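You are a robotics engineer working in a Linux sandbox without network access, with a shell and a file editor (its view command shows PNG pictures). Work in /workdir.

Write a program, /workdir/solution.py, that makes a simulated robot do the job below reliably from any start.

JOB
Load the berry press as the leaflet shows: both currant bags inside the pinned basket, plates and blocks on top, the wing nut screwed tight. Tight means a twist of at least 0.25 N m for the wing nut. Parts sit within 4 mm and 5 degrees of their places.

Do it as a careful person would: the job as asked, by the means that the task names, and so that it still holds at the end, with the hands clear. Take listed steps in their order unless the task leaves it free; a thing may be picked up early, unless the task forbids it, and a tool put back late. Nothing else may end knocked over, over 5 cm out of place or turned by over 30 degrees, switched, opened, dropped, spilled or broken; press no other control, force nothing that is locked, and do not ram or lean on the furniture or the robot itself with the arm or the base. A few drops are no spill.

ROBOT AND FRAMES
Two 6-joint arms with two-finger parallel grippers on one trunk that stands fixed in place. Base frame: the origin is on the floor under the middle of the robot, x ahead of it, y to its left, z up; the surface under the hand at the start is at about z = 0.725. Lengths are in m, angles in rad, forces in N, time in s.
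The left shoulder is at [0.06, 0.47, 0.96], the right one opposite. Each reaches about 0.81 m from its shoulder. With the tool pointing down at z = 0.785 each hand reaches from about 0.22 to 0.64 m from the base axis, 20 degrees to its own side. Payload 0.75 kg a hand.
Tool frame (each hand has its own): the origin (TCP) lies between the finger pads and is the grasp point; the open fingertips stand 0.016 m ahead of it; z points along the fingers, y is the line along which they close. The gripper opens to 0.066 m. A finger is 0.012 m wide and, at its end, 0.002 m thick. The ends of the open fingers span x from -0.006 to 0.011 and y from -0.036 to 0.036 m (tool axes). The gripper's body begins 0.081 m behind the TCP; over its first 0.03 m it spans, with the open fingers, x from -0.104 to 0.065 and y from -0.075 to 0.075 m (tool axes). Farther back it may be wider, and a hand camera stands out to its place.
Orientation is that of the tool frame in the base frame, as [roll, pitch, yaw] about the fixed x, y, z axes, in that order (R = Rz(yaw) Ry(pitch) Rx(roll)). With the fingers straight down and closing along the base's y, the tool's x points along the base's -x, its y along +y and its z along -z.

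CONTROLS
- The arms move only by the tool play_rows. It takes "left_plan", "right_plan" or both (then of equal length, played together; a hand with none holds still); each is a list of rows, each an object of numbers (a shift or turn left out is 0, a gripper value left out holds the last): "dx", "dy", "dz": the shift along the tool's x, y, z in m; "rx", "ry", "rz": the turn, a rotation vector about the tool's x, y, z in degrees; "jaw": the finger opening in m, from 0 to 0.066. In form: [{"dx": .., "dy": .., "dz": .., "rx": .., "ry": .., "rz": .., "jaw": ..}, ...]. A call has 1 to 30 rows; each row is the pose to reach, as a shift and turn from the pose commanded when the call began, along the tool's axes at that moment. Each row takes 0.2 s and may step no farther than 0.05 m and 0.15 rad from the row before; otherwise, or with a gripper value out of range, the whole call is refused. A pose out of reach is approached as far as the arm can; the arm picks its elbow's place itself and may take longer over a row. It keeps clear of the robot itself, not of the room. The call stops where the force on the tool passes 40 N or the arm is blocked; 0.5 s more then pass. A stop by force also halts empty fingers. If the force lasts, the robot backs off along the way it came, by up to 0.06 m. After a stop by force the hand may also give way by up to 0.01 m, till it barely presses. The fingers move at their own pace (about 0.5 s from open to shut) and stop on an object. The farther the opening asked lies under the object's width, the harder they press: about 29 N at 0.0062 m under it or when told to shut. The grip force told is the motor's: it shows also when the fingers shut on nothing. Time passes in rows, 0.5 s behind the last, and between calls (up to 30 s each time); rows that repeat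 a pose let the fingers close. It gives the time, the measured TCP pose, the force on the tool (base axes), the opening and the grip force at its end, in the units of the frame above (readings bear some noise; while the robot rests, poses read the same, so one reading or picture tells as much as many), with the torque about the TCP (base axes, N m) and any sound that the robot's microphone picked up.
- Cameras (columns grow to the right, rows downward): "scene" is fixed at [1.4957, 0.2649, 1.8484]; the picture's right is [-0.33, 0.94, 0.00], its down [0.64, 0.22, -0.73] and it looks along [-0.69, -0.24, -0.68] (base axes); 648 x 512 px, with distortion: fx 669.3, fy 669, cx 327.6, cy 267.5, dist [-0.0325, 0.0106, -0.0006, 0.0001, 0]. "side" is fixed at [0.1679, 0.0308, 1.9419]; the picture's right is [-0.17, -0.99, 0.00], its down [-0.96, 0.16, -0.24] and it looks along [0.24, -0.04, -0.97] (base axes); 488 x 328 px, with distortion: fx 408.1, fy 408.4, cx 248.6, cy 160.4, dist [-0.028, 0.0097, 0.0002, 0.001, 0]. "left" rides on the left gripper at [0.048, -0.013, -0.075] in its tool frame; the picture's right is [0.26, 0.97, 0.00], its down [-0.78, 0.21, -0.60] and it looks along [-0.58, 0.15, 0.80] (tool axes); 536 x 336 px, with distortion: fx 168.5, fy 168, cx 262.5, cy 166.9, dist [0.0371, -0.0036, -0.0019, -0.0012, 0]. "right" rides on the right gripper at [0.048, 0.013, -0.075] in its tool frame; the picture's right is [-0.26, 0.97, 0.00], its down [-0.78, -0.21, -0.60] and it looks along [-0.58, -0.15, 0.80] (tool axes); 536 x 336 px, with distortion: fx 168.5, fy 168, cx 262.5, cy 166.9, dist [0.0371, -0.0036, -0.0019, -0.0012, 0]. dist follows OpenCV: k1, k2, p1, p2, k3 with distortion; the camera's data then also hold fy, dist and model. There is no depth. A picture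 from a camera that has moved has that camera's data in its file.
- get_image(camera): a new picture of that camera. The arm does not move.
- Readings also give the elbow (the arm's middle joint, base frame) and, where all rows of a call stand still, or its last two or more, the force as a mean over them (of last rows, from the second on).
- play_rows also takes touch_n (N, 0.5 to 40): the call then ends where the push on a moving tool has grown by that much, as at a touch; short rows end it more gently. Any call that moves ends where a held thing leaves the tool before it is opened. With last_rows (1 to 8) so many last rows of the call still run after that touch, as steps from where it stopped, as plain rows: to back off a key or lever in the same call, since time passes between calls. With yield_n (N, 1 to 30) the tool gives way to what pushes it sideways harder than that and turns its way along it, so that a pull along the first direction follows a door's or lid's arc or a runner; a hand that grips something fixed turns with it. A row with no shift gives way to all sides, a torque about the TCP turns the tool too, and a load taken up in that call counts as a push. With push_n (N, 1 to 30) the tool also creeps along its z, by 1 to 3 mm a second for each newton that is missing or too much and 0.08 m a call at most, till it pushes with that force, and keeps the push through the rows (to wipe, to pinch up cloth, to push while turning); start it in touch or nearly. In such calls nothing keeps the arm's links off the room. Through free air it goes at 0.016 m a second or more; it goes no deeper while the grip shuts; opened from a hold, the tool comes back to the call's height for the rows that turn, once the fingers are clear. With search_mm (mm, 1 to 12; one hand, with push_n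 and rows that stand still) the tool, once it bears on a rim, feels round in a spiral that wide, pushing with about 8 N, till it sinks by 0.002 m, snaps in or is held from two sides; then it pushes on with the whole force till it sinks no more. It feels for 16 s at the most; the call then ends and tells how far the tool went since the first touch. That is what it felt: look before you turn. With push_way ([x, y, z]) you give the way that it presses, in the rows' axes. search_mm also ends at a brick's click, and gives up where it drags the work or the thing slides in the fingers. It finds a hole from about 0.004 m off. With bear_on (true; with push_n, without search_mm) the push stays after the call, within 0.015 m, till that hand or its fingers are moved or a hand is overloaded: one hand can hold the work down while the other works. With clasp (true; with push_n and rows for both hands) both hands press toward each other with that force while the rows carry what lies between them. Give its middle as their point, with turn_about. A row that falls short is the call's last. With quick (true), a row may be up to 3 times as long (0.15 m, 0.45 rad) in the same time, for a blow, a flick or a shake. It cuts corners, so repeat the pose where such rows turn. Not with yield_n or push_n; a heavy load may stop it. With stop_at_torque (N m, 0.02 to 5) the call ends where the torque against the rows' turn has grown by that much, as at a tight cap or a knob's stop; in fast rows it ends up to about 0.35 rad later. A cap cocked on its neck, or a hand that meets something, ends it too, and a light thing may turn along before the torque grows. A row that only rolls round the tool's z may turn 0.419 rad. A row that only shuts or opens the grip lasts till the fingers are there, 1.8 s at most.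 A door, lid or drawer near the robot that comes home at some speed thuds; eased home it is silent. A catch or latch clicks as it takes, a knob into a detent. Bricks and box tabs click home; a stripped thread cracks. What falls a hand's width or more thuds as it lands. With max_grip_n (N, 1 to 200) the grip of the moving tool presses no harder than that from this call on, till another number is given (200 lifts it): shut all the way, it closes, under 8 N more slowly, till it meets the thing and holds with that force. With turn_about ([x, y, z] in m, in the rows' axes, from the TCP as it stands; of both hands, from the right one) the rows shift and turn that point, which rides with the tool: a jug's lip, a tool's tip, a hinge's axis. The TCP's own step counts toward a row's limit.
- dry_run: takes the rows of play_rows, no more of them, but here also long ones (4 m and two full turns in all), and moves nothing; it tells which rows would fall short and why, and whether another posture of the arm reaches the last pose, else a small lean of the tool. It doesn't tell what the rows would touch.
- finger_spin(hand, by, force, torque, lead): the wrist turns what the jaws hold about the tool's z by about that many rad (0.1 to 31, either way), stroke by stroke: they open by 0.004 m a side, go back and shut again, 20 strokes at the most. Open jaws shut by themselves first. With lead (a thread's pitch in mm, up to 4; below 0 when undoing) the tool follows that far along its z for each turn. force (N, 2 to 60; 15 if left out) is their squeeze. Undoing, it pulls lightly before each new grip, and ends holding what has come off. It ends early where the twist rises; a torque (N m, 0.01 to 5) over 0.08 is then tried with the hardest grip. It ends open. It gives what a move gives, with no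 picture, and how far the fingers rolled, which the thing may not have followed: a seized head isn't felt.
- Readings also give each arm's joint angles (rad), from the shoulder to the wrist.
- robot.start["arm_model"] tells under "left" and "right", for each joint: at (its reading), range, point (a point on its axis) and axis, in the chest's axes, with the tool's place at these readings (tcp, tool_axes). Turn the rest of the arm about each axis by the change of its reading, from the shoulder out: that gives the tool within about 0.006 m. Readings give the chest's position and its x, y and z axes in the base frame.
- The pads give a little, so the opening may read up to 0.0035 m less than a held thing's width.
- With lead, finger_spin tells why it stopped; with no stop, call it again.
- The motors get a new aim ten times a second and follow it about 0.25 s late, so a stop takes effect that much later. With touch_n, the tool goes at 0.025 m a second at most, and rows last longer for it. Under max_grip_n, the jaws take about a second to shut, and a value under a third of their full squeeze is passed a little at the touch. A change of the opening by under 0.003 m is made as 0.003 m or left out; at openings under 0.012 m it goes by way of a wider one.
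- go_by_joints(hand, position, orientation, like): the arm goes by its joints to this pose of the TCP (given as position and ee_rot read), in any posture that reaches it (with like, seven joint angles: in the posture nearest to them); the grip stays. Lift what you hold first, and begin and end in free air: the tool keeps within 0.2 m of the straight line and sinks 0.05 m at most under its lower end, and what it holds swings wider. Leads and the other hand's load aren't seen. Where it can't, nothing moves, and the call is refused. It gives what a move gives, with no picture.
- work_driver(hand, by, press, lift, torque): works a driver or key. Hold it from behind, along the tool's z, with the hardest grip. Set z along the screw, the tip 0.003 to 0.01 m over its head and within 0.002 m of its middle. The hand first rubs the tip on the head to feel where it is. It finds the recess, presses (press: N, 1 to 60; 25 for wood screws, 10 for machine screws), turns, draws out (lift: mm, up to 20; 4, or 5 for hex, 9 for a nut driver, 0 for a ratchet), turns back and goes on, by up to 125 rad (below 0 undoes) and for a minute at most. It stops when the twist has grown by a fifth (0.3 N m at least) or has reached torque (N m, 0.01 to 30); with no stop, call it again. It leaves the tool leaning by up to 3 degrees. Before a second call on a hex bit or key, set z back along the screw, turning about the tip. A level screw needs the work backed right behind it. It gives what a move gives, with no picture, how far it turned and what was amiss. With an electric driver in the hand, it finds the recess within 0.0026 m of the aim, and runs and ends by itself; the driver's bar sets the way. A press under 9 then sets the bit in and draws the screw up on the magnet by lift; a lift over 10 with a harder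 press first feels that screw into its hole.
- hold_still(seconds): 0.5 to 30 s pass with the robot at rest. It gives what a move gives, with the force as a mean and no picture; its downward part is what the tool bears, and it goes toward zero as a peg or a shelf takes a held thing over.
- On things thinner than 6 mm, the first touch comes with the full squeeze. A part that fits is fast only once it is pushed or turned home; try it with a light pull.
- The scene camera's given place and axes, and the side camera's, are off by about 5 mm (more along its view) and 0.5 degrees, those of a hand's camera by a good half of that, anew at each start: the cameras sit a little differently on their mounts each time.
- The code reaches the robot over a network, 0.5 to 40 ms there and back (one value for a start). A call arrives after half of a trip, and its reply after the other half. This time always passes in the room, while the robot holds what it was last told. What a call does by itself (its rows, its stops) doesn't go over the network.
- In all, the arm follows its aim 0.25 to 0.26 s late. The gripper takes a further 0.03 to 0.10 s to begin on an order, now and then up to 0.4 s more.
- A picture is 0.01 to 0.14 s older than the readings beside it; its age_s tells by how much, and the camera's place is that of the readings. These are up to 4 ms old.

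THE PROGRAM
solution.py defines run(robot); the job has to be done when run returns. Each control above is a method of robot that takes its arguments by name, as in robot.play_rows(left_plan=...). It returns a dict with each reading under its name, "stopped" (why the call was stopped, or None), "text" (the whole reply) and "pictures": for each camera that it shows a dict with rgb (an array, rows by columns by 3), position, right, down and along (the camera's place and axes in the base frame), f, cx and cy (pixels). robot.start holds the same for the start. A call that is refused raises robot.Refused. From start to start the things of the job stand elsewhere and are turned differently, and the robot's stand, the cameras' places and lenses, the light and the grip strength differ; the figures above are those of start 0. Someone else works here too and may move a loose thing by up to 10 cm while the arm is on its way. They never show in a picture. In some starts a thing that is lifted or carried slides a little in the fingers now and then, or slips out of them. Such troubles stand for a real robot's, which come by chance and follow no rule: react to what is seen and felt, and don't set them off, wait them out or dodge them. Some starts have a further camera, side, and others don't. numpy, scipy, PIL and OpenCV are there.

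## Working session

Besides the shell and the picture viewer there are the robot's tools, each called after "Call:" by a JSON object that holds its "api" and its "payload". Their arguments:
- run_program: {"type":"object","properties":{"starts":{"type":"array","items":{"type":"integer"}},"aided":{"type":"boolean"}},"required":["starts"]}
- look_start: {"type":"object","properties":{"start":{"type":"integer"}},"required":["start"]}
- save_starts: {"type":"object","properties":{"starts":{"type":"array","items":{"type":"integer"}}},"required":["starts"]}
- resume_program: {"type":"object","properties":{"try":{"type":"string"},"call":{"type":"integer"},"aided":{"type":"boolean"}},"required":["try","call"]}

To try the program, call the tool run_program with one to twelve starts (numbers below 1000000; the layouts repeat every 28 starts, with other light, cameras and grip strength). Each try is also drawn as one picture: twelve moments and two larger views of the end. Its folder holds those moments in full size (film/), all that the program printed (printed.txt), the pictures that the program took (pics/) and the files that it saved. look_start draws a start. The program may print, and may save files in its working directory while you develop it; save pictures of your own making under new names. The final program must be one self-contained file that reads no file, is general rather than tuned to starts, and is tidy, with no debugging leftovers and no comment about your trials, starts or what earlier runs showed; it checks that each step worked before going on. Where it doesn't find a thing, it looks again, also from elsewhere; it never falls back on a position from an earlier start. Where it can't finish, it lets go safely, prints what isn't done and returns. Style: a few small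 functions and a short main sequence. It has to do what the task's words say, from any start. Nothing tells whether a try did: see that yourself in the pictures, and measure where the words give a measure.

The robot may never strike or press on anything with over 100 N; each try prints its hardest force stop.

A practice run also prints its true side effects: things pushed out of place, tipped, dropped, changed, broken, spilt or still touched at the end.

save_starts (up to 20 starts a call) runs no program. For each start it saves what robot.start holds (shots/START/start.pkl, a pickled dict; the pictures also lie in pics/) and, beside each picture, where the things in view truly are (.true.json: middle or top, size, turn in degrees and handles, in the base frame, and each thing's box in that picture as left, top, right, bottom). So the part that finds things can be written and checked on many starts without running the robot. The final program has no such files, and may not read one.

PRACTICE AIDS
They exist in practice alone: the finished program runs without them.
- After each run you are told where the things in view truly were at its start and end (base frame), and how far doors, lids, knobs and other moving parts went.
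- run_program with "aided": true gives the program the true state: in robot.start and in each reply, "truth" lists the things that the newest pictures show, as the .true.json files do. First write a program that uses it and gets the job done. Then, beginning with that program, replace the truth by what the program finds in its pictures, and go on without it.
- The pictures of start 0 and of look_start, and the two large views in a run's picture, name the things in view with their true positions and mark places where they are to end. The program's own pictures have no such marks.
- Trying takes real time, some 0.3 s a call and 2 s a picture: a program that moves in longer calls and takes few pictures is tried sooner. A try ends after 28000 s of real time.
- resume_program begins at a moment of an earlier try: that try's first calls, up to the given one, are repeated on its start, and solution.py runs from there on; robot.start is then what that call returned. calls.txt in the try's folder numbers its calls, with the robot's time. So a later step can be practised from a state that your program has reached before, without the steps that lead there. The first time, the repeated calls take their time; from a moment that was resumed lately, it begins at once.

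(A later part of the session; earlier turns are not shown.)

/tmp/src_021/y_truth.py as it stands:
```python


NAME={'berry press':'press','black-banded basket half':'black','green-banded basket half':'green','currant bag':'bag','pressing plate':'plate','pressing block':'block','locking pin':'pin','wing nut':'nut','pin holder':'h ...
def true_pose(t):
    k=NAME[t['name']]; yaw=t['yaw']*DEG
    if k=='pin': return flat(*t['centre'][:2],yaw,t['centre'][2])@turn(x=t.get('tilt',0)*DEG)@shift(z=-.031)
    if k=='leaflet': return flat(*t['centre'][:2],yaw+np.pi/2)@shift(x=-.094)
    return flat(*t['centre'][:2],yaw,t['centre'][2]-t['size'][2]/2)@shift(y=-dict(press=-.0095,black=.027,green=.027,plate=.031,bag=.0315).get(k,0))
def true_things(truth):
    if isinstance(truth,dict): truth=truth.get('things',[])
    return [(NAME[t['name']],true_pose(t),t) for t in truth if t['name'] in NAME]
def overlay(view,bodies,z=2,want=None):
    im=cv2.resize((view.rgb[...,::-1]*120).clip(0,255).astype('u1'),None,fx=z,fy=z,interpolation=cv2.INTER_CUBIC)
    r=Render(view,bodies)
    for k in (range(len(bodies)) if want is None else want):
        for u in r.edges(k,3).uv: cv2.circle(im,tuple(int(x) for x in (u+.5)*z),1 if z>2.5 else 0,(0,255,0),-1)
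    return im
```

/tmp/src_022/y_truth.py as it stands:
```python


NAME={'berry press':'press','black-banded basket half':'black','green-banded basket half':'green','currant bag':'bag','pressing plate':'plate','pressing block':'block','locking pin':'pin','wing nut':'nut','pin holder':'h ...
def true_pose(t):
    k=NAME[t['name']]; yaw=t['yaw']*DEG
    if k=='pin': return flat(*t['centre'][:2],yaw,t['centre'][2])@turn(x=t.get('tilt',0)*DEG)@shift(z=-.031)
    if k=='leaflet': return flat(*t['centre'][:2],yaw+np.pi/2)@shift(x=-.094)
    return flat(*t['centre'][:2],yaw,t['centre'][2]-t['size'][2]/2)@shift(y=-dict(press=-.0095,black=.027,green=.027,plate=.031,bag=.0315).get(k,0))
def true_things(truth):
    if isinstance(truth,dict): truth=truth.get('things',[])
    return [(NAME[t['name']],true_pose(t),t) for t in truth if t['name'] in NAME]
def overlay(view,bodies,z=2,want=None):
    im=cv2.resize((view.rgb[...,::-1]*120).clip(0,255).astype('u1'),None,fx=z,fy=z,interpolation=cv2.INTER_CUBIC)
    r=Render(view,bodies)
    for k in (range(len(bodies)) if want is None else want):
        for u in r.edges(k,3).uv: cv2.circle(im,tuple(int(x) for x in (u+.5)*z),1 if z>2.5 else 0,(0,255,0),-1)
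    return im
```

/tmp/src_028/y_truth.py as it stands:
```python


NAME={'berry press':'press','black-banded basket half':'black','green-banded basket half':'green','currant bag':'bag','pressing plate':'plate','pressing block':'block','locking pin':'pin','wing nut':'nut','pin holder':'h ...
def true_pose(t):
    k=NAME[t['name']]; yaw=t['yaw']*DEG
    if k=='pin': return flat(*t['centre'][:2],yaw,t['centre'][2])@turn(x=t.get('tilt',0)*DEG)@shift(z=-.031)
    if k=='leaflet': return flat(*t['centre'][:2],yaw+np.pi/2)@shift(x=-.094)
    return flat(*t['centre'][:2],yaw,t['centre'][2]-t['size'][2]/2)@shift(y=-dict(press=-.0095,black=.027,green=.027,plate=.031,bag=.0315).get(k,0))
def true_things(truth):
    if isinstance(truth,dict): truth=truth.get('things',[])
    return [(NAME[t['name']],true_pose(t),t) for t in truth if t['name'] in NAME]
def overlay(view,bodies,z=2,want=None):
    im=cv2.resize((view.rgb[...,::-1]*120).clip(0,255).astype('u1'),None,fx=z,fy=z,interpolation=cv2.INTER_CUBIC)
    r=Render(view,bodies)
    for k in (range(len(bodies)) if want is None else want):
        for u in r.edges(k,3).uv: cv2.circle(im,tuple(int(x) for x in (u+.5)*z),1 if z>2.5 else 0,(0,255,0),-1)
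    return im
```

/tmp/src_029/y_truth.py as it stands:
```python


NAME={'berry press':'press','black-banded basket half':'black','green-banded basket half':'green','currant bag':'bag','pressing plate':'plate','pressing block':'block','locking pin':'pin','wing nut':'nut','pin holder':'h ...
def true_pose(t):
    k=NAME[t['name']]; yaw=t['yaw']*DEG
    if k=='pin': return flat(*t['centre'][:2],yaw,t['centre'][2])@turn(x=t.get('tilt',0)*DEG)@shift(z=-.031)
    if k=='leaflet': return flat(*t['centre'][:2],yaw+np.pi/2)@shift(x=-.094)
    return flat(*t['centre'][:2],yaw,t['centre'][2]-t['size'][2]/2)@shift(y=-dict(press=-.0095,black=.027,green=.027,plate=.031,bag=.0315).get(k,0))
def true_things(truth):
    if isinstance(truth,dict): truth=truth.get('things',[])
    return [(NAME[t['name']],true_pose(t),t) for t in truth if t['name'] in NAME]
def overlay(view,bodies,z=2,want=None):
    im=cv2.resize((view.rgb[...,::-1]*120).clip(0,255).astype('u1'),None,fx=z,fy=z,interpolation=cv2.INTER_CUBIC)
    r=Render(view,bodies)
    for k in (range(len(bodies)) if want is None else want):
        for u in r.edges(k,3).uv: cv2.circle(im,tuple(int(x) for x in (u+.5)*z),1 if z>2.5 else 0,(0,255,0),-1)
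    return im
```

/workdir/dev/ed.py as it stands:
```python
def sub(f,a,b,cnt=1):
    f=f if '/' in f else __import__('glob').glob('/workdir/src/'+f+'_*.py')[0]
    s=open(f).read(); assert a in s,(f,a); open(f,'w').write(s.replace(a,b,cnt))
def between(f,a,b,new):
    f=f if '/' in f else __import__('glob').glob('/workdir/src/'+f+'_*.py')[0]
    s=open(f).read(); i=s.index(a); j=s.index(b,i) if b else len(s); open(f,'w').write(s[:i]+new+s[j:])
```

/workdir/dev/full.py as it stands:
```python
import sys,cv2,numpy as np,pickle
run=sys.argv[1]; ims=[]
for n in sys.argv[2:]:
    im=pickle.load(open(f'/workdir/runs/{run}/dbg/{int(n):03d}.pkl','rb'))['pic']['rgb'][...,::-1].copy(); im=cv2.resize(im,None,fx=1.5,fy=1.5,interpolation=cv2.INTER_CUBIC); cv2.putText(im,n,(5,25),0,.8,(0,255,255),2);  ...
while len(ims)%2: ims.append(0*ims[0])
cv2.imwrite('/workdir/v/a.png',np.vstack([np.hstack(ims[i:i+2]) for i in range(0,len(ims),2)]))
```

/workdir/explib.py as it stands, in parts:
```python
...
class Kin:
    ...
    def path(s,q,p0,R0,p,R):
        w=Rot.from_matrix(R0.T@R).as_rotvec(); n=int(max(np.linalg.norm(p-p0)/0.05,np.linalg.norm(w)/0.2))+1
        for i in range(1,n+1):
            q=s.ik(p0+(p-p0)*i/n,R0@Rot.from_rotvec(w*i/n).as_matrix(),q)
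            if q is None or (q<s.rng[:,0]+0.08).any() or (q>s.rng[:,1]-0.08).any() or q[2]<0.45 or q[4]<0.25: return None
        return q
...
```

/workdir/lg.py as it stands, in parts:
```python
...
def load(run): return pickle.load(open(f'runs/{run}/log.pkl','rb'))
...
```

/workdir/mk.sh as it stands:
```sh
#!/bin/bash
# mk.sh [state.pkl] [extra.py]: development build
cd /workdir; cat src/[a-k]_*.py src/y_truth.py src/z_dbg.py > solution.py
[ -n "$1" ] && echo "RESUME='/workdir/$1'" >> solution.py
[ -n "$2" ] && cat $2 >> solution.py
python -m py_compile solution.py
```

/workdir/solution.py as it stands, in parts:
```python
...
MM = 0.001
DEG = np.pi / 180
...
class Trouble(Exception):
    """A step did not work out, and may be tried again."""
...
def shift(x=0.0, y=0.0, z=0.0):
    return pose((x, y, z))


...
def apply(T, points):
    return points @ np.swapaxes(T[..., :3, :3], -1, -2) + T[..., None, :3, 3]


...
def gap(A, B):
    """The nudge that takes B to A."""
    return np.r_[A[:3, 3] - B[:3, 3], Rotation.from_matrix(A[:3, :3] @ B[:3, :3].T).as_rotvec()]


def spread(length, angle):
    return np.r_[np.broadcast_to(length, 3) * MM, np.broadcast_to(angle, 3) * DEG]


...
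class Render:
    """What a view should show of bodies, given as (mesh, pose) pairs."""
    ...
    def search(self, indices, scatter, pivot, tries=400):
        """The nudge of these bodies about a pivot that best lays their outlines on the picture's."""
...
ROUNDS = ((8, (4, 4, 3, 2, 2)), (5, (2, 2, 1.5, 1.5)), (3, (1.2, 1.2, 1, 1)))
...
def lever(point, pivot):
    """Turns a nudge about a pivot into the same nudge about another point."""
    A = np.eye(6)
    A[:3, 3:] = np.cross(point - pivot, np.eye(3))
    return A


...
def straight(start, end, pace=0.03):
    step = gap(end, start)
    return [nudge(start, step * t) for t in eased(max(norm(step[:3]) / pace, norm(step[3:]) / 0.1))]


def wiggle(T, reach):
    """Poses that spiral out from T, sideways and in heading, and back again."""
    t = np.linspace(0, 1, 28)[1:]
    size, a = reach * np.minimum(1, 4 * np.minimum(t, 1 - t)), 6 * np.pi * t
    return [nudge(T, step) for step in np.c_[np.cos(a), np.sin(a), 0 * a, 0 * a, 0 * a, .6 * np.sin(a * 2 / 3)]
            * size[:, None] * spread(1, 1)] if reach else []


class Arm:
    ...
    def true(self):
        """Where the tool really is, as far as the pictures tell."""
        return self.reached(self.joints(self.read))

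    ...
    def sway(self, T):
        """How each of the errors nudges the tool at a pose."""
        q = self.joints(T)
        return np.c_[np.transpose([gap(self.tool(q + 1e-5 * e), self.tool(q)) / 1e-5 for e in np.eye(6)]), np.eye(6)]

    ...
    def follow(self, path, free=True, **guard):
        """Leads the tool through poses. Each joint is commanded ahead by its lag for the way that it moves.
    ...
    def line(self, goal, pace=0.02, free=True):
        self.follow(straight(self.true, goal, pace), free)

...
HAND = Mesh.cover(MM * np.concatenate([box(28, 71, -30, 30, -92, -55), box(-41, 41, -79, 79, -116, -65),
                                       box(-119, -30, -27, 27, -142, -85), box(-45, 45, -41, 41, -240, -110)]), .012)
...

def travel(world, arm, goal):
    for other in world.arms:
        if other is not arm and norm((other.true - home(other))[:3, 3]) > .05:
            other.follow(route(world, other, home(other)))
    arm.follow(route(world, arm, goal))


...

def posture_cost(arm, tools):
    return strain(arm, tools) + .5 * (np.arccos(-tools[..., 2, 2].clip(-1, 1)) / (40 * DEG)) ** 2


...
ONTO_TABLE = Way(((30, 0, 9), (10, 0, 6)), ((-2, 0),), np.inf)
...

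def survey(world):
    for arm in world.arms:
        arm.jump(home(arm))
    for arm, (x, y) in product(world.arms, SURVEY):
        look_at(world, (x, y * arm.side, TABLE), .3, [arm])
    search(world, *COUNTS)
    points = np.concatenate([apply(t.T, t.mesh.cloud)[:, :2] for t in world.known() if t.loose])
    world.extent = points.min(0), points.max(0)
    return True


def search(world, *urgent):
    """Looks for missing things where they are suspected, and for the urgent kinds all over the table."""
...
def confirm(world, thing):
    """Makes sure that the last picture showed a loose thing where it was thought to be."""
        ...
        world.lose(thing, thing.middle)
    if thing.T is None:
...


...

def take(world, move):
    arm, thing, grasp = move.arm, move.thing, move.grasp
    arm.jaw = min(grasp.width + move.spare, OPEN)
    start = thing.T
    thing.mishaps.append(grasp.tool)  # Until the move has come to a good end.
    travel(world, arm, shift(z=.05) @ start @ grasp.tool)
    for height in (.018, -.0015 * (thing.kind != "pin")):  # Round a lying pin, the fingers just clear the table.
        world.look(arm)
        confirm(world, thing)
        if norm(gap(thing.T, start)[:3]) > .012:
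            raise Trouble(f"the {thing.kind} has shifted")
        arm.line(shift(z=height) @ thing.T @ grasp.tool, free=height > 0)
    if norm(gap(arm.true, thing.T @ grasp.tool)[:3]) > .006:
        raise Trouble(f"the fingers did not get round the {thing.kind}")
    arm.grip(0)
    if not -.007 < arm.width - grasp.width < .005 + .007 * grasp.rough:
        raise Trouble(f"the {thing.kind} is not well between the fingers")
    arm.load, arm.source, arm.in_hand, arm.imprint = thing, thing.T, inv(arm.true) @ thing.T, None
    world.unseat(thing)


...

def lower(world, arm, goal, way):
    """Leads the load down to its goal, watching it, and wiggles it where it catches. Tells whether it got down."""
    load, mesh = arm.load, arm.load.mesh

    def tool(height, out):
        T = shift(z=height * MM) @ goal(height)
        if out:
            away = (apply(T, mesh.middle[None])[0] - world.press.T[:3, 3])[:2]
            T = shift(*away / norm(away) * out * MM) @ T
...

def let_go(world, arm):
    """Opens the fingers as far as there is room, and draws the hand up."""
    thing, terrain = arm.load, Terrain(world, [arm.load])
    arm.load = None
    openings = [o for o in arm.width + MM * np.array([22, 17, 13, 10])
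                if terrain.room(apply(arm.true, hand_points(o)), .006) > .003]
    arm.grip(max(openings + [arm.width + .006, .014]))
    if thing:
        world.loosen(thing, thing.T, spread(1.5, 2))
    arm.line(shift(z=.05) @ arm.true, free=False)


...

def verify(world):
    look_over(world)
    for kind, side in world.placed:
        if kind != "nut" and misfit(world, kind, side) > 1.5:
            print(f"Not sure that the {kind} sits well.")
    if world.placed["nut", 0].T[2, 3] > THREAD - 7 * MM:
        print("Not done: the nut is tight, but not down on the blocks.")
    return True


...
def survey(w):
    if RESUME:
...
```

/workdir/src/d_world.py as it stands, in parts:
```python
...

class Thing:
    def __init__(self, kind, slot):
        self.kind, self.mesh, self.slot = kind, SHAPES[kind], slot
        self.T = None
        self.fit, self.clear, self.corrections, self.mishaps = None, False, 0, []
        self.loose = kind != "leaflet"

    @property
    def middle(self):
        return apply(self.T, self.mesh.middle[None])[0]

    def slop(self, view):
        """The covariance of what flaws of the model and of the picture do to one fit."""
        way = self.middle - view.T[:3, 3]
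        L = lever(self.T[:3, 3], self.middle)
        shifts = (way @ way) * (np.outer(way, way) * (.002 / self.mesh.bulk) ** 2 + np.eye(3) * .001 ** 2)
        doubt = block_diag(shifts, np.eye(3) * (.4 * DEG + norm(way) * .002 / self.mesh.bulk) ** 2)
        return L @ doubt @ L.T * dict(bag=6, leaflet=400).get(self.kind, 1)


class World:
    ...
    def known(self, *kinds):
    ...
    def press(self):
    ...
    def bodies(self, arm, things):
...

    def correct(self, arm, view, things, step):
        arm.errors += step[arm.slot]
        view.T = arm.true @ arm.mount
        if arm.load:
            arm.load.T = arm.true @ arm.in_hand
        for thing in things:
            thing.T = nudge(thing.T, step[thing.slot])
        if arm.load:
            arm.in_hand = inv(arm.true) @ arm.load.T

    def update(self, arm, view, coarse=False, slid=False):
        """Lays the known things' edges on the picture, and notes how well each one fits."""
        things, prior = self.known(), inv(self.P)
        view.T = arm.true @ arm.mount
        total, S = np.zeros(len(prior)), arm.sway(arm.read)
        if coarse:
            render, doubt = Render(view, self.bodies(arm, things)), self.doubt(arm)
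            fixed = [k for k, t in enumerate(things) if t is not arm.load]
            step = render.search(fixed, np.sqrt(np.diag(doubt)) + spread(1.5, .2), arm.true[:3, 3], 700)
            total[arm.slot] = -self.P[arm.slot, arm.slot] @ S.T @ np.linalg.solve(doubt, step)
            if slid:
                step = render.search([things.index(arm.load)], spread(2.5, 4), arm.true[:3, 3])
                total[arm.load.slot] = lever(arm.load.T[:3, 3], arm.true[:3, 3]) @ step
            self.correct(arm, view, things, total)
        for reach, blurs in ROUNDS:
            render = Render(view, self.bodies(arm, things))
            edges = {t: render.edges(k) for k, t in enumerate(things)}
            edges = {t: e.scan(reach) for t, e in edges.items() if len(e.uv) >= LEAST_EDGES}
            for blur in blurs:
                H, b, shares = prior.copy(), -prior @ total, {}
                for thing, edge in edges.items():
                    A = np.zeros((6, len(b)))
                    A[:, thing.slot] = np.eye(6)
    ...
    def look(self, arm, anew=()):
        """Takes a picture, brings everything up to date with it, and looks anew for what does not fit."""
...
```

```bash
cd /workdir; cp -r src backup/src_037; cat > /tmp/e3.py <<'E'
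import sys; sys.path.insert(0,'dev')
from ed import *
between('h','def lower(world','def let_go','''class Descent:
    """A load on its way down. For each height (mm) on the way, goal gives the pose that it is to end in."""

    def __init__(self, world, arm, goal):
        self.world, self.arm, self.goal, self.held = world, arm, goal, None

    def tool(self, height, out):
        """The tool's pose with the load that high over its goal, and that much farther from the spindle."""
        T = shift(z=height * MM) @ self.goal(height)
        if out:
            away = (apply(T, self.arm.load.mesh.middle[None])[0] - self.world.press.T[:3, 3])[:2]
            T = shift(*away / norm(away) * out * MM) @ T
        return T @ inv(self.arm.in_hand)

    def miss(self, height, out):
        """How far (mm) each point of the load's foot is from where it should be."""
        foot = apply(self.arm.in_hand, self.arm.load.mesh.foot)
        return (apply(self.arm.true, foot) - apply(self.tool(height, out), foot)) / MM

    def height(self):
        return self.miss(0, 0)[:, 2].mean()

    def watch(self):
        self.world.look(self.arm)
        if self.held is not None and norm(gap(self.arm.in_hand, self.held)[3:]) > 10 * DEG:
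            raise Trouble(f"the {self.arm.load.kind} has turned between the fingers")

    def steer(self, height, out, tolerance):
        """Moves and looks by turns, till the load is at a point of the way."""
        for attempt in range(5):
            if norm(self.miss(height, out) * [1, 1, .3 * (height > 0)], axis=1).max() < tolerance * (1 + attempt / 4):
                break
            self.arm.line(self.tool(height, out), .012, free=height > 0)
            self.watch()

    def slide(self, height, out):
        """Goes on to a point of the way, with ever wider wiggles while the load catches. Tells whether it got there."""
        for reach in (0, 1.5, 2.5, 3.5):
            if reach > 2:
                self.arm.imprint = None
                self.steer(self.height() + 5, out, 1.5)
            aim = self.tool(height, out)
            self.arm.follow(straight(self.arm.true, aim, .01) + wiggle(aim, reach), free=False)
            self.watch()
            if self.miss(max(height, 0), out)[:, 2].max() < 4 + (height > 0) + reach / 2:
                return True
        return False


def lower(world, arm, goal, way):
    """Leads the load along a way down to its goal. Tells whether it got down."""
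    descent = Descent(world, arm, goal)
    if norm((apply(arm.true, HAND) - apply(descent.tool(0, 0), HAND))[:, :2], axis=1).max() > .025:
        travel(world, arm, descent.tool(*way.over[0][:2]))
        world.look(arm)
        if way is not ONTO_TABLE:
            confirm(world, world.press)
    if way is not ONTO_TABLE:
        descent.held = arm.in_hand
    for point in [point for point in way.over[:-1] if point[0] < descent.height() + 15] + [way.over[-1]]:
        descent.steer(*point)
    if not all(descent.slide(*point) for point in way.inside):
        return descent.height() < 6
    descent.steer(-1, 0, way.trim)
    return True


''')
between('d','    def update(self','        for reach, blurs in ROUNDS:','''    def align(self, arm, view, slid):
        """Roughly lays the known things on the picture, and a load that slid by itself. Gives the correction made."""
        things, step, pivot = self.known(), np.zeros(len(self.P)), arm.true[:3, 3]
        render, doubt = Render(view, self.bodies(arm, things)), self.doubt(arm)
        fixed = [k for k, t in enumerate(things) if t is not arm.load]
        off = render.search(fixed, np.sqrt(np.diag(doubt)) + spread(1.5, .2), pivot, 700)
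        step[arm.slot] = -self.P[arm.slot, arm.slot] @ arm.sway(arm.read).T @ np.linalg.solve(doubt, off)
        if slid:
            off = render.search([things.index(arm.load)], spread(2.5, 4), pivot)
            step[arm.load.slot] = lever(arm.load.T[:3, 3], pivot) @ off
        self.correct(arm, view, things, step)
        return step

    def update(self, arm, view, coarse=False, slid=False):
        """Lays the known things' edges on the picture, and notes how well each one fits."""
        things, prior, S = self.known(), inv(self.P), arm.sway(arm.read)
        view.T = arm.true @ arm.mount
        total = self.align(arm, view, slid) if coarse else np.zeros(len(prior))
''')
sub('d','''    def correct(self, arm, view, things, step):
''','''    def correct(self, arm, view, things, step):
        """Applies a step of the filter's state."""
''')
sub('d','''class Thing:
''','''class Thing:
    """A thing on the table. T is its pose, or None while that is not known; slot is its part of the filter."""

''')
sub('f','''def travel(world, arm, goal):
''','''def travel(world, arm, goal):
    """Takes an arm to a pose, once the other one is out of the way."""
''')
sub('h','''def survey(world):
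''','''def survey(world):
    """Looks over the table with both hands' cameras, till all parts are found."""
''')
sub('h','''def take(world, move):
''','''def take(world, move):
    """Brings the fingers round a thing, looking twice on the way, and shuts them on it."""
''')
sub('i','''def verify(world):
''','''def verify(world):
    """Has a last look at the loaded press, and tells what is amiss."""
''')
sub('g','''def posture_cost(arm, tools):
''','''def posture_cost(arm, tools):
    """A cost for straining the arm and for leaning the tool."""
''')
E
python /tmp/e3.py; cat src/[a-k]_*.py > solution.py; python dev/unused.py; sed -n '/def align/,/def look/p' src/d_world.py
```

```text
120 0 1829
    def align(self, arm, view, slid):
        """Roughly lays the known things on the picture, and a load that slid by itself. Gives the correction made."""
        things, step, pivot = self.known(), np.zeros(len(self.P)), arm.true[:3, 3]
        render, doubt = Render(view, self.bodies(arm, things)), self.doubt(arm)
        fixed = [k for k, t in enumerate(things) if t is not arm.load]
        off = render.search(fixed, np.sqrt(np.diag(doubt)) + spread(1.5, .2), pivot, 700)
        step[arm.slot] = -self.P[arm.slot, arm.slot] @ arm.sway(arm.read).T @ np.linalg.solve(doubt, off)
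        if slid:
            off = render.search([things.index(arm.load)], spread(2.5, 4), pivot)
            step[arm.load.slot] = lever(arm.load.T[:3, 3], pivot) @ off
        self.correct(arm, view, things, step)
        return step

    def update(self, arm, view, coarse=False, slid=False):
        """Lays the known things' edges on the picture, and notes how well each one fits."""
        things, prior, S = self.known(), inv(self.P), arm.sway(arm.read)
        view.T = arm.true @ arm.mount
        total = self.align(arm, view, slid) if coarse else np.zeros(len(prior))
        for reach, blurs in ROUNDS:
            render = Render(view, self.bodies(arm, things))
            edges = {t: render.edges(k) for k, t in enumerate(things)}
            edges = {t: e.scan(reach) for t, e in edges.items() if len(e.uv) >= LEAST_EDGES}
            for blur in blurs:
                H, b, shares = prior.copy(), -prior @ total, {}
                for thing, edge in edges.items():
                    A = np.zeros((6, len(b)))
                    A[:, thing.slot] = np.eye(6)
                    if thing is not arm.load:
                        A[:, arm.slot] = -lever(thing.T[:3, 3], arm.read[:3, 3]) @ S
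                    part, pull, shares[thing] = edge.pull(thing.T, blur)
                    K = A.T @ inv(np.eye(6) + part @ thing.slop(view)) * (slid or thing is not arm.load)
                    H += K @ part @ A
                    b += K @ pull
                step = np.linalg.solve(H, b)
                total += step
                self.correct(arm, view, things, step)
        self.P = inv(H)
        for k, thing in enumerate(things):
            thing.fit = shares[thing] * render.likeness(k) ** .5 if thing in shares else None
            thing.clear = thing in shares and render.shown(k) > .7 and near(view, thing.middle)

    def look(self, arm, anew=()):
```

```bash
cd /workdir; rm -rf runs/037*/dbg runs/037*/*.pkl; ./mk.sh
```

```text
(no output)
```

Call:
{"api": "run_program", "payload": {"starts": [262,263,264,265,266,267,268,269,271,272,273,274], "aided": true}}

```text
start 262: the program ran to its end; ended at 1518 s after 1002 calls; force stops 0; side effects: none; picture: runs/038_start262/film.png
truly, at the start (base frame, m): berry press middle [0.538, 0.027, 0.812], turned -171.0 degrees; black-banded basket half middle [0.336, 0.199, 0.775], turned -94.0 degrees; green-banded basket half middle [0.488, 0.223, 0.775], turned -7.0 degrees; currant bag middle [0.615, -0.177, 0.761], turned 78.0 degrees; pressing plate middle [0.633, -0.368, 0.742], turned -119.0 degrees; pressing block middle [0.349, -0.153, 0.737], turned 136.0 degrees; locking pin middle [0.572, 0.401, 0.733], turned 159.0 degrees; currant bag middle [0.508, -0.235, 0.761], turned -81.0 degrees; pressing plate middle [0.489, -0.419, 0.742], turned 69.0 degrees; pressing block middle [0.382, -0.263, 0.737], turned -1.0 degrees; locking pin middle [0.514, 0.346, 0.733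], turned 10.0 degrees; wing nut middle [0.67, 0.264, 0.745], turned 7.0 degrees; pin holder middle [0.44, 0.335, 0.742], turned 0.0 degrees
truly, at the end (base frame, m): berry press middle [0.379, 0.014, 0.812], turned -165.0 degrees; black-banded basket half middle [0.39, -0.022, 0.809], turned -165.0 degrees; green-banded basket half middle [0.375, 0.032, 0.809], turned 15.0 degrees; currant bag middle [0.373, 0.036, 0.795], turned 14.0 degrees; pressing plate middle [0.392, -0.024, 0.848], turned -165.0 degrees; pressing block middle [0.363, -0.001, 0.871], turned -163.0 degrees; locking pin middle [0.308, -0.015, 0.848], turned 7.0 degrees; currant bag middle [0.391, -0.026, 0.795], turned -165.0 degrees; pressing plate middle [0.373, 0.035, 0.848], turned 15.0 degrees; pressing block middle [0.402, 0.012, 0.871], turned -162.0 degrees; locking pin middle [0.457, 0.026, 0.848], turned -19.0 degrees; wing nut middle [0.382, 0.005, 0.902], turned -124.0 degrees; pin holder middle [0.44, 0.335, 0.742], turned 0.0 degrees

start 263: the program ran to its end; ended at 1704 s after 1125 calls; force stops 0; side effects: none; picture: runs/038_start263/film.png
truly, at the start (base frame, m): berry press middle [0.538, -0.006, 0.812], turned -174.0 degrees; black-banded basket half middle [0.632, 0.252, 0.775], turned -87.0 degrees; green-banded basket half middle [0.375, 0.173, 0.775], turned 3.0 degrees; currant bag middle [0.597, -0.231, 0.761], turned 27.0 degrees; pressing plate middle [0.616, -0.416, 0.742], turned -131.0 degrees; pressing block middle [0.351, 0.037, 0.737], turned 57.0 degrees; locking pin middle [0.341, 0.429, 0.733], turned 9.0 degrees; currant bag middle [0.365, -0.337, 0.761], turned 1.0 degrees; pressing plate middle [0.383, -0.227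, 0.742], turned -97.0 degrees; pressing block middle [0.481, -0.347, 0.737], turned 171.0 degrees; locking pin middle [0.532, 0.262, 0.733], turned -118.0 degrees; wing nut middle [0.35, 0.28, 0.745], turned 99.0 degrees; pin holder middle [0.44, 0.385, 0.742], turned 0.0 degrees
truly, at the end (base frame, m): berry press middle [0.402, 0.004, 0.812], turned 170.0 degrees; black-banded basket half middle [0.397, -0.033, 0.809], turned 170.0 degrees; green-banded basket half middle [0.406, 0.024, 0.809], turned -9.0 degrees; currant bag middle [0.405, 0.027, 0.795], turned -9.0 degrees; pressing plate middle [0.396, -0.035, 0.848], turned 169.0 degrees; pressing block middle [0.423, -0.007, 0.871], turned 170.0 degrees; locking pin middle [0.326, 0.009, 0.848], turned -43.0 degrees; currant bag middle [0.395, -0.037, 0.795], turned 170.0 degrees; pressing plate middle [0.408, 0.028, 0.848], turned -10.0 degrees; pressing block middle [0.381, -0.002, 0.871], turned 170.0 degrees; locking pin middle [0.477, -0.017, 0.848], turned -27.0 degrees; wing nut middle [0.401, -0.005, 0.902], turned -79.0 degrees; pin holder middle [0.44, 0.385, 0.742], turned 0.0 degrees

start 264: the program ran to its end; ended at 1675 s after 1109 calls; force stops 0; side effects: none; picture: runs/038_start264/film.png
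truly, at the start (base frame, m): berry press middle [0.488, -0.038, 0.812], turned -89.0 degrees; black-banded basket half middle [0.549, 0.217, 0.775], turned -92.0 degrees; green-banded basket half middle [0.438, 0.182, 0.775], turned -95.0 degrees; currant bag middle [0.584, -0.272, 0.761], turned -80.0 degrees; pressing plate middle [0.626, -0.45, 0.742], turned -94.0 degrees; pressing block middle [0.388, -0.41, 0.737], turned -46.0 degrees; locking pin middle [0.309, 0.315, 0.733], turned -84.0 degrees; currant bag middle [0.477, -0.225, 0.761], turned -31.0 degrees; pressing plate middle [0.479, -0.371, 0.742], turned 89.0 degrees; pressing block middle [0.361, -0.21, 0.737], turned -170.0 degrees; locking pin middle [0.324, 0.151, 0.733], turned -11.0 degrees; wing nut middle [0.69, 0.302, 0.745], turned -148.0 degrees; pin holder middle [0.44, 0.335, 0.742], turned 0.0 degrees
truly, at the end (base frame, m): berry press middle [0.389, -0.026, 0.812], turned -98.0 degrees; black-banded basket half middle [0.427, -0.03, 0.809], turned -98.0 degrees; green-banded basket half middle [0.37, -0.023, 0.809], turned 82.0 degrees; currant bag middle [0.429, -0.03, 0.795], turned -97.0 degrees; pressing plate middle [0.431, -0.03, 0.848], turned -97.0 degrees; pressing block middle [0.4, -0.005, 0.871], turned 83.0 degrees; locking pin middle [0.388, -0.103, 0.848], turned 78.0 degrees; currant bag middle [0.367, -0.023, 0.795], turned 82.0 degrees; pressing plate middle [0.367, -0.022, 0.848], turned 83.0 degrees; pressing block middle [0.397, -0.047, 0.871], turned 84.0 degrees; locking pin middle [0.41, 0.049, 0.848], turned 18.0 degrees; wing nut middle [0.399, -0.027, 0.902], turned 70.0 degrees; pin holder middle [0.44, 0.335, 0.742], turned 0.0 degrees
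[37] The bag sits badly and is taken again.
[126] Trying again: the pin has shifted

start 265: the program ran to its end; ended at 1609 s after 1057 calls; force stops 0; side effects: none; picture: runs/038_start265/film.png
truly, at the start (base frame, m): berry press middle [0.448, -0.031, 0.812], turned -91.0 degrees; black-banded basket half middle [0.529, 0.175, 0.775], turned -90.0 degrees; green-banded basket half middle [0.347, 0.167, 0.775], turned 31.0 degrees; currant bag middle [0.537, -0.21, 0.761], turned -79.0 degrees; pressing plate middle [0.588, -0.402, 0.742], turned 58.0 degrees; pressing block middle [0.301, -0.209, 0.737], turned -114.0 degrees; locking pin middle [0.258, 0.371, 0.733], turned -176.0 degrees; currant bag middle [0.404, -0.279, 0.761], turned -66.0 degrees; pressing plate middle [0.413, -0.515, 0.742], turned 112.0 degrees; pressing block middle [0.283, -0.367, 0.737], turned -102.0 degrees; locking pin middle [0.57, 0.307, 0.733], turned 5.0 degrees; wing nut middle [0.653, 0.312, 0.745], turned 157.0 degrees; pin holder middle [0.39, 0.335, 0.742], turned 0.0 degrees; leaflet middle [0.722, -0.022, 0.858], turned -83.0 degrees
truly, at the end (base frame, m): berry press middle [0.391, 0.008, 0.812], turned -84.0 degrees; black-banded basket half middle [0.429, 0.012, 0.809], turned -85.0 degrees; green-banded basket half middle [0.372, 0.006, 0.809], turned 95.0 degrees; currant bag middle [0.367, 0.005, 0.795], turned 96.0 degrees; pressing plate middle [0.369, 0.007, 0.848], turned 95.0 degrees; pressing block middle [0.398, 0.03, 0.871], turned 96.0 degrees; locking pin middle [0.408, -0.067, 0.848], turned 60.0 degrees; currant bag middle [0.434, 0.013, 0.795], turned -82.0 degrees; pressing plate middle [0.433, 0.013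, 0.848], turned -85.0 degrees; pressing block middle [0.404, -0.011, 0.871], turned 97.0 degrees; locking pin middle [0.394, 0.085, 0.848], turned 0.0 degrees; wing nut middle [0.4, 0.009, 0.902], turned 118.0 degrees; pin holder middle [0.39, 0.335, 0.742], turned 0.0 degrees
[38] Trying again: the bag is not where it was
[180] Trying again: the left arm was stopped: stopped in row 6 (left hand): the held thing left the tool; the commanded pose is now the measured one

start 266: the program ran to its end; ended at 1745 s after 1116 calls; force stops 0; side effects: none; picture: runs/038_start266/film.png
truly, at the start (base frame, m): berry press middle [0.562, 0.017, 0.812], turned -90.0 degrees; black-banded basket half middle [0.586, 0.233, 0.775], turned 159.0 degrees; green-banded basket half middle [0.38, 0.243, 0.775], turned 47.0 degrees; currant bag middle [0.573, -0.212, 0.761], turned -72.0 degrees; pressing plate middle [0.411, -0.372, 0.742], turned -74.0 degrees; pressing block middle [0.371, -0.042, 0.737], turned -76.0 degrees; locking pin middle [0.608, 0.419, 0.733], turned 64.0 degrees; currant bag middle [0.716, -0.399, 0.761], turned 48.0 degrees; pressing plate middle [0.578, -0.395, 0.742], turned -60.0 degrees; pressing block middle [0.467, -0.199, 0.737], turned 147.0 degrees; locking pin middle [0.595, 0.369, 0.733], turned 85.0 degrees; wing nut middle [0.37, 0.427, 0.745], turned 64.0 degrees; pin holder middle [0.49, 0.385, 0.742], turned 0.0 degrees
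truly, at the end (base frame, m): berry press middle [0.411, 0.011, 0.812], turned -78.0 degrees; black-banded basket half middle [0.45, 0.018, 0.809], turned -79.0 degrees; green-banded basket half middle [0.393, 0.007, 0.809], turned 102.0 degrees; currant bag middle [0.451, 0.021, 0.795], turned -78.0 degrees; pressing plate middle [0.389, 0.006, 0.848], turned 102.0 degrees; pressing block middle [0.415, 0.033, 0.871], turned 104.0 degrees; locking pin middle [0.437, -0.063, 0.848], turned 68.0 degrees; currant bag middle [0.39, 0.007, 0.795], turned 102.0 degrees; pressing plate middle [0.453, 0.02, 0.848], turned -78.0 degrees; pressing block middle [0.425, -0.007, 0.871], turned 103.0 degrees; locking pin middle [0.406, 0.088, 0.848], turned 19.0 degrees; wing nut middle [0.421, 0.013, 0.902], turned 84.0 degrees; pin holder middle [0.49, 0.385, 0.742], turned 0.0 degrees

start 267: the program ran to its end; ended at 1789 s after 1153 calls; force stops 0; side effects: none; picture: runs/038_start267/film.png
truly, at the start (base frame, m): berry press middle [0.58, -0.087, 0.812], turned 10.0 degrees; black-banded basket half middle [0.683, 0.161, 0.775], turned -5.0 degrees; green-banded basket half middle [0.476, 0.146, 0.775], turned 60.0 degrees; currant bag middle [0.593, -0.318, 0.761], turned -121.0 degrees; pressing plate middle [0.447, -0.489, 0.742], turned -57.0 degrees; pressing block middle [0.414, -0.308, 0.737], turned -14.0 degrees; locking pin middle [0.588, 0.387, 0.733], turned -111.0 degrees; currant bag middle [0.5, -0.293, 0.761], turned -96.0 degrees; pressing plate middle [0.726, -0.448, 0.742], turned -80.0 degrees; pressing block middle [0.638, -0.502, 0.737], turned 145.0 degrees; locking pin middle [0.434, 0.28, 0.733], turned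 49.0 degrees; wing nut middle [0.682, 0.289, 0.745], turned -90.0 degrees; pin holder middle [0.54, 0.285, 0.742], turned 0.0 degrees
truly, at the end (base frame, m): berry press middle [0.532, -0.132, 0.812], turned -16.0 degrees; black-banded basket half middle [0.543, -0.096, 0.809], turned -16.0 degrees; green-banded basket half middle [0.528, -0.151, 0.809], turned 165.0 degrees; currant bag middle [0.526, -0.155, 0.795], turned 164.0 degrees; pressing plate middle [0.544, -0.093, 0.848], turned -16.0 degrees; pressing block middle [0.556, -0.128, 0.871], turned 166.0 degrees; locking pin middle [0.461, -0.103, 0.848], turned 67.0 degrees; currant bag middle [0.544, -0.091, 0.795], turned -15.0 degrees; pressing plate middle [0.528, -0.153, 0.848], turned 164.0 degrees; pressing block middle [0.516, -0.118, 0.871], turned 166.0 degrees; locking pin middle [0.61, -0.145, 0.848], turned 179.0 degrees; wing nut middle [0.535, -0.123, 0.902], turned -176.0 degrees; pin holder middle [0.542, 0.286, 0.742], turned 0.0 degrees
[103] Trying again: the fingers did not get round the pin
[258] Not sure that the bag sits well.

start 268: the program ran to its end; ended at 1904 s after 1196 calls; force stops 0; side effects: none; picture: runs/038_start268/film.png
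truly, at the start (base frame, m): berry press middle [0.564, 0.034, 0.812], turned -92.0 degrees; black-banded basket half middle [0.624, 0.284, 0.775], turned -103.0 degrees; green-banded basket half middle [0.42, 0.309, 0.775], turned 150.0 degrees; currant bag middle [0.599, -0.182, 0.761], turned 71.0 degrees; pressing plate middle [0.612, -0.312, 0.742], turned 7.0 degrees; pressing block middle [0.403, 0.058, 0.737], turned 161.0 degrees; locking pin middle [0.412, 0.183, 0.733], turned 3.0 degrees; currant bag middle [0.434, -0.151, 0.761], turned 76.0 degrees; pressing plate middle [0.457, -0.326, 0.742], turned -111.0 degrees; pressing block middle [0.333, -0.244, 0.737], turned -114.0 degrees; locking pin middle [0.687, 0.328, 0.733], turned 7.0 degrees; wing nut middle [0.544, 0.505, 0.745], turned -106.0 degrees; pin holder middle [0.44, 0.435, 0.742], turned 0.0 degrees
truly, at the end (base frame, m): berry press middle [0.38, -0.006, 0.812], turned -83.0 degrees; black-banded basket half middle [0.419, -0.001, 0.809], turned -83.0 degrees; green-banded basket half middle [0.362, -0.009, 0.809], turned 97.0 degrees; currant bag middle [0.423, 0.0, 0.795], turned -83.0 degrees; pressing plate middle [0.422, 0.001, 0.848], turned -83.0 degrees; pressing block middle [0.387, 0.016, 0.871], turned -82.0 degrees; locking pin middle [0.381, 0.072, 0.848], turned 11.0 degrees; currant bag middle [0.358, -0.008, 0.795], turned 98.0 degrees; pressing plate middle [0.359, -0.008, 0.848], turned 96.0 degrees; pressing block middle [0.394, -0.024, 0.871], turned 98.0 degrees; locking pin middle [0.4, -0.081, 0.848], turned 65.0 degrees; wing nut middle [0.39, -0.005, 0.902], turned -103.0 degrees; pin holder middle [0.44, 0.435, 0.742], turned 0.0 degrees
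[235] Trying again: the left arm was stopped: stopped in row 22 (left hand): the held thing left the tool; the commanded pose is now the measured one

start 269: the program ran to its end; ended at 1795 s after 1141 calls; force stops 0; side effects: none; picture: runs/038_start269/film.png
truly, at the start (base frame, m): berry press middle [0.401, -0.1, 0.812], turned -90.0 degrees; black-banded basket half middle [0.426, 0.116, 0.775], turned -135.0 degrees; green-banded basket half middle [0.509, 0.375, 0.775], turned -89.0 degrees; currant bag middle [0.272, -0.329, 0.761], turned 39.0 degrees; pressing plate middle [0.563, -0.437, 0.742], turned -141.0 degrees; pressing block middle [0.225, -0.109, 0.737], turned -35.0 degrees; locking pin middle [0.252, 0.264, 0.733], turned -38.0 degrees; currant bag middle [0.453, -0.3, 0.761], turned -167.0 degrees; pressing plate middle [0.371, -0.474, 0.742], turned -150.0 degrees; pressing block middle [0.235, -0.488, 0.737], turned 43.0 degrees; locking pin middle [0.4, 0.368, 0.733], turned 168.0 degrees; wing nut middle [0.652, 0.211, 0.745], turned 96.0 degrees; pin holder middle [0.34, 0.285, 0.742], turned 0.0 degrees; leaflet middle [0.686, -0.103, 0.858], turned -92.0 degrees
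truly, at the end (base frame, m): berry press middle [0.363, -0.04, 0.812], turned -90.0 degrees; black-banded basket half middle [0.401, -0.039, 0.809], turned -90.0 degrees; green-banded basket half middle [0.344, -0.04, 0.809], turned 89.0 degrees; currant bag middle [0.405, -0.039, 0.795], turned -91.0 degrees; pressing plate middle [0.405, -0.039, 0.848], turned -91.0 degrees; pressing block middle [0.374, -0.06, 0.871], turned 90.0 degrees; locking pin middle [0.372, -0.116, 0.848], turned 82.0 degrees; currant bag middle [0.34, -0.041, 0.795], turned 90.0 degrees; pressing plate middle [0.342, -0.038, 0.848], turned 89.0 degrees; pressing block middle [0.373, -0.018, 0.871], turned -91.0 degrees; locking pin middle [0.373, 0.037, 0.848], turned -13.0 degrees; wing nut middle [0.373, -0.04, 0.902], turned 102.0 degrees; pin holder middle [0.34, 0.285, 0.742], turned 0.0 degrees
[183] Trying again: the block does not go down into its place

start 271: the program ran to its end; ended at 1811 s after 1135 calls; force stops 0; side effects: none; picture: runs/038_start271/film.png
truly, at the start (base frame, m): berry press middle [0.558, 0.007, 0.812], turned -84.0 degrees; black-banded basket half middle [0.547, 0.259, 0.775], turned -90.0 degrees; green-banded basket half middle [0.38, 0.299, 0.775], turned -1.0 degrees; currant bag middle [0.485, -0.196, 0.761], turned -151.0 degrees; pressing plate middle [0.635, -0.39, 0.742], turned 40.0 degrees; pressing block middle [0.354, 0.048, 0.737], turned -160.0 degrees; locking pin middle [0.679, 0.354, 0.733], turned -90.0 degrees; currant bag middle [0.306, -0.05, 0.761], turned 161.0 degrees; pressing plate middle [0.37, -0.352, 0.742], turned 121.0 degrees; pressing block middle [0.336, -0.177, 0.737], turned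 -33.0 degrees; locking pin middle [0.432, 0.2, 0.733], turned -64.0 degrees; wing nut middle [0.697, 0.482, 0.745], turned -82.0 degrees; pin holder middle [0.44, 0.385, 0.742], turned 0.0 degrees
truly, at the end (base frame, m): berry press middle [0.397, -0.014, 0.812], turned -93.0 degrees; black-banded basket half middle [0.435, -0.015, 0.809], turned -93.0 degrees; green-banded basket half middle [0.379, -0.012, 0.809], turned 87.0 degrees; currant bag middle [0.375, -0.013, 0.795], turned 87.0 degrees; pressing plate middle [0.375, -0.011, 0.848], turned 88.0 degrees; pressing block middle [0.408, -0.034, 0.871], turned 87.0 degrees; locking pin middle [0.403, -0.09, 0.848], turned 81.0 degrees; currant bag middle [0.44, -0.016, 0.795], turned -93.0 degrees; pressing plate middle [0.439, -0.015, 0.848], turned -94.0 degrees; pressing block middle [0.407, 0.008, 0.871], turned -93.0 degrees; locking pin middle [0.412, 0.063, 0.848], turned -10.0 degrees; wing nut middle [0.407, -0.014, 0.902], turned -154.0 degrees; pin holder middle [0.44, 0.385, 0.742], turned 0.0 degrees
[104] Trying again: the green is not where it was

start 272: the program ran to its end; ended at 1681 s after 1088 calls; force stops 1, the hardest at 47 N; side effects: none; picture: runs/038_start272/film.png
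truly, at the start (base frame, m): berry press middle [0.496, -0.006, 0.812], turned -96.0 degrees; black-banded basket half middle [0.405, 0.199, 0.775], turned 149.0 degrees; green-banded basket half middle [0.457, 0.514, 0.775], turned 150.0 degrees; currant bag middle [0.567, -0.235, 0.761], turned -133.0 degrees; pressing plate middle [0.578, -0.425, 0.742], turned 58.0 degrees; pressing block middle [0.316, -0.194, 0.737], turned -145.0 degrees; locking pin middle [0.272, 0.207, 0.733], turned -159.0 degrees; currant bag middle [0.441, -0.177, 0.761], turned 26.0 degrees; pressing plate middle [0.434, -0.377, 0.742], turned 80.0 degrees; pressing block middle [0.398, -0.271, 0.737], turned -101.0 degrees; locking pin middle [0.603, 0.169, 0.733], turned -70.0 degrees; wing nut middle [0.636, 0.388, 0.745], turned -63.0 degrees; pin holder middle [0.39, 0.385, 0.742], turned 0.0 degrees
truly, at the end (base frame, m): berry press middle [0.39, 0.01, 0.812], turned -90.0 degrees; black-banded basket half middle [0.428, 0.01, 0.809], turned -90.0 degrees; green-banded basket half middle [0.371, 0.011, 0.809], turned 90.0 degrees; currant bag middle [0.431, 0.011, 0.795], turned -89.0 degrees; pressing plate middle [0.369, 0.012, 0.848], turned 90.0 degrees; pressing block middle [0.398, 0.032, 0.871], turned -90.0 degrees; locking pin middle [0.399, -0.067, 0.848], turned 74.0 degrees; currant bag middle [0.368, 0.01, 0.795], turned 88.0 degrees; pressing plate middle [0.432, 0.01, 0.848], turned -91.0 degrees; pressing block middle [0.399, -0.01, 0.871], turned -90.0 degrees; locking pin middle [0.4, 0.088, 0.848], turned 26.0 degrees; wing nut middle [0.399, 0.01, 0.902], turned -71.0 degrees; pin holder middle [0.39, 0.385, 0.742], turned 0.0 degrees
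[159] Trying again: the right arm was stopped: stopped in row 5 (right hand): the held thing left the tool; the commanded pose is now the measured one
[180] Trying again: the block has shifted

start 273: the program ran to its end; ended at 1577 s after 1058 calls; force stops 1, the hardest at 40 N; side effects: none; picture: runs/038_start273/film.png
truly, at the start (base frame, m): berry press middle [0.397, -0.037, 0.812], turned -88.0 degrees; black-banded basket half middle [0.25, 0.188, 0.775], turned 82.0 degrees; green-banded basket half middle [0.436, 0.196, 0.775], turned -9.0 degrees; currant bag middle [0.548, -0.389, 0.761], turned -88.0 degrees; pressing plate middle [0.377, -0.217, 0.742], turned -52.0 degrees; pressing block middle [0.251, -0.197, 0.737], turned 145.0 degrees; locking pin middle [0.359, 0.119, 0.733], turned -90.0 degrees; currant bag middle [0.353, -0.343, 0.761], turned -159.0 degrees; pressing plate middle [0.29, -0.47, 0.742], turned 75.0 degrees; pressing block middle [0.444, -0.367, 0.737], turned -180.0 degrees; locking pin middle [0.317, 0.316, 0.754], turned -155.0 degrees; wing nut middle [0.493, 0.332, 0.745], turned -118.0 degrees; pin holder middle [0.278, 0.356, 0.742], turned -23.0 degrees; leaflet middle [0.679, -0.08, 0.858], turned -80.0 degrees
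truly, at the end (base frame, m): berry press middle [0.397, -0.037, 0.812], turned -88.0 degrees; black-banded basket half middle [0.435, -0.036, 0.809], turned -88.0 degrees; green-banded basket half middle [0.378, -0.038, 0.809], turned 92.0 degrees; currant bag middle [0.439, -0.035, 0.795], turned -88.0 degrees; pressing plate middle [0.439, -0.035, 0.848], turned -88.0 degrees; pressing block middle [0.405, -0.016, 0.871], turned 94.0 degrees; locking pin middle [0.409, -0.113, 0.848], turned 60.0 degrees; currant bag middle [0.373, -0.037, 0.795], turned 92.0 degrees; pressing plate middle [0.375, -0.038, 0.848], turned 92.0 degrees; pressing block middle [0.408, -0.058, 0.871], turned 94.0 degrees; locking pin middle [0.403, 0.04, 0.848], turned 50.0 degrees; wing nut middle [0.407, -0.036, 0.902], turned 113.0 degrees; pin holder middle [0.278, 0.356, 0.742], turned -23.0 degrees

start 274: the program ran to its end; ended at 800 s after 350 calls; force stops 0; side effects: none; picture: runs/038_start274/film.png
truly, at the start (base frame, m): berry press middle [0.434, -0.092, 0.812], turned -87.0 degrees; black-banded basket half middle [0.535, 0.141, 0.775], turned -88.0 degrees; green-banded basket half middle [0.426, 0.131, 0.775], turned 89.0 degrees; currant bag middle [0.534, -0.309, 0.761], turned -94.0 degrees; pressing plate middle [0.661, -0.463, 0.742], turned -167.0 degrees; pressing block middle [0.319, -0.298, 0.737], turned -16.0 degrees; locking pin middle [0.264, 0.093, 0.733], turned -6.0 degrees; currant bag middle [0.441, -0.294, 0.761], turned 53.0 degrees; pressing plate middle [0.452, -0.486, 0.742], turned 74.0 degrees; pressing block middle [0.632, -0.305, 0.737], turned 64.0 degrees; locking pin middle [0.296, 0.19, 0.733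], turned -4.0 degrees; wing nut middle [0.607, 0.315, 0.745], turned 166.0 degrees; pin holder middle [0.39, 0.285, 0.742], turned 0.0 degrees
truly, at the end (base frame, m): berry press middle [0.362, -0.045, 0.812], turned -90.0 degrees; black-banded basket half middle [0.401, -0.045, 0.809], turned -90.0 degrees; green-banded basket half middle [0.235, 0.138, 0.762], turned 98.0 degrees; currant bag middle [0.403, -0.045, 0.795], turned -90.0 degrees; pressing plate middle [0.661, -0.463, 0.742], turned -167.0 degrees; pressing block middle [0.319, -0.298, 0.737], turned -16.0 degrees; locking pin middle [0.255, 0.091, 0.731], turned 10.0 degrees; currant bag middle [0.34, -0.045, 0.795], turned 91.0 degrees; pressing plate middle [0.452, -0.486, 0.742], turned 74.0 degrees; pressing block middle [0.632, -0.305, 0.737], turned 64.0 degrees; wing nut middle [0.607, 0.315, 0.745], turned 166.0 degrees; pin holder middle [0.39, 0.285, 0.742], turned 0.0 degrees
[28] Trying again: the right arm was stopped: stopped in row 5 (right hand): the held thing left the tool; the commanded pose is now the measured one
[77] Trying again: the left arm was stopped: stopped in row 6 (left hand): the held thing left the tool; the commanded pose is now the measured one
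[149] Not done: the green is not to be found. Still to go in: green, pin, pin, plate, plate, block, block, nut. Nut tight: False.
```

```bash
cd /workdir; rm -rf runs/038*/pics; grep -B9 -A8 'held thing' runs/038_start274/log.txt | tail -22 | cut -c1-200; echo; grep -B4 -A2 'passed its limit' runs/038_start27[23]/log.txt | cut -c19-200; echo; grep -E '>> (drag|fetch_press|orient)' runs/038_start267/log.txt | cut -c1-150;  python dev/full.py 038_start274 75 76 77 78
```

```text
>> orient c76 
 31 c79 134s l [243 -40 249] w66.0 pre:0.58 blo:0.77 pin:0.42 pin:0.45
--
 72 c177 232s l [387 -11 245] w65.6 pre:0.35 bla:0.51 bag:0.48 bag:0.43
 73 c180 235s l [355  -9 246] w65.6 pre:0.38 bla:0.55 gre:0.50 bag:0.52 bag:0.45 pin:0.46
   seat black 0 0.24 est(0.5 1.4 33.8 0.4 -0.2 -0.2) true(0.0 2.5 34.5 0.0 0.0 0.0) tilt 0
 74 c182 240s l [430 136 264] w65.6 gre:0.51 hol:0.79
>> take c182 green left cost 0.0 seat (1, 0) contact [ 0. 61. 86.] toolz [-0.09, 0.0, -1.0] spare 0.016 rough False
 75 c184 243s l [393 134 148] w24.1 gre:0.48 pin:0.59
 76 c186 244s l [395 134 118] w24.1 gre:0.46 pin:0.61
 77 c190 248s l [393 136 123] w8.4 *gre:0.46 pin:0.64 hand (0.1 1.2 -0.1 -0.5 -0.1 0.4)
>> lower c190 
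STOP play_rows stopped in row 6 (left hand): the held thing left the tool; the commanded pose is now the measured one
PRINT Trying again: the left arm was stopped: stopped in row 6 (left hand): the held thing left the tool; the commanded pose is now the measured one
>> recover c192 
>> let_go c192 
>> install c194 
>> correction c194 
 78 c196 252s l [390  -9 247] w66.0 pre:0.35 bla:0.51 bag:0.54 bag:0.44
 79 c199 256s l [356  -8 247] w66.0 pre:0.39 bla:0.55 bag:0.50 bag:0.46
   seat black 0 0.25 est(0.6 1.5 33.5 0.3 -0.1 -0.2) true(0.0 2.5 34.5 0.0 0.0 0.0) tilt 0
 80 c201 259s l [403 136 200] w66.0 hol:0.75

log.txt-107 c266 359s l [316 210  47] w14.4 *pin:0.25 hand (-0.6 0.1 0.1 -0.1 0.0 0.5) goal (-0.7 2.6 29.2 0.4 0.3 0.2)
log.txt-108 c268 361s l [315 209  28] w14.4 *pin:0.33 hand (-0.6 0.1 0.1 -0.1 0.0 0.5) goal (-0.9 1.8 10.1 0.2 0.2 0.4)
log.txt-109 c270 362s l [316 209  18] w14.4 *pin:0.30 hand (-0.6 0.1 0.1 -0.1 0.0 0.4) goal (-0.1 1.4 -0.2 0.1 -0.2 0.1)
log.txt->> let_go c270 
log.txt:STOP play_rows stopped in row 1 (left hand): the force on the tool passed its limit at 47 N (the readings are from after the stop); the commanded pose is now the measured one
log.txt-110 c276 365s l [312 211  72] w36.8 pin:0.57
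log.txt->> install c276 

log.txt- 99 c240 320s l [421 149 170] w65.6 pin:0.65
log.txt->> take c240 pin left cost 1.5 seat (0, 160) contact [ 0.  0. 52.] toolz [-0.0, -0.8, -0.6] spare 0.016 rough False
log.txt-100 c242 325s l [416 158  64] w31.6 pin:0.64
log.txt-101 c244 326s l [416 158  33] w31.6 pin:0.58
log.txt:STOP play_rows stopped in row 1 (left hand): the force on the tool passed its limit at 40 N (the readings are from after the stop); the commanded pose is now the measured one
log.txt-102 c251 330s l [417 158  44] w14.3 *pin:0.41 hand (-0.5 0.5 2.8 0.1 -0.8 0.3)
log.txt->> gauge_pin c251 

>> fetch_press c31 
>> drag c33 (array([456.48, -60.  ]), array([577.3 , -77.63]))
>> fetch_press c59 
>> orient c62 
```

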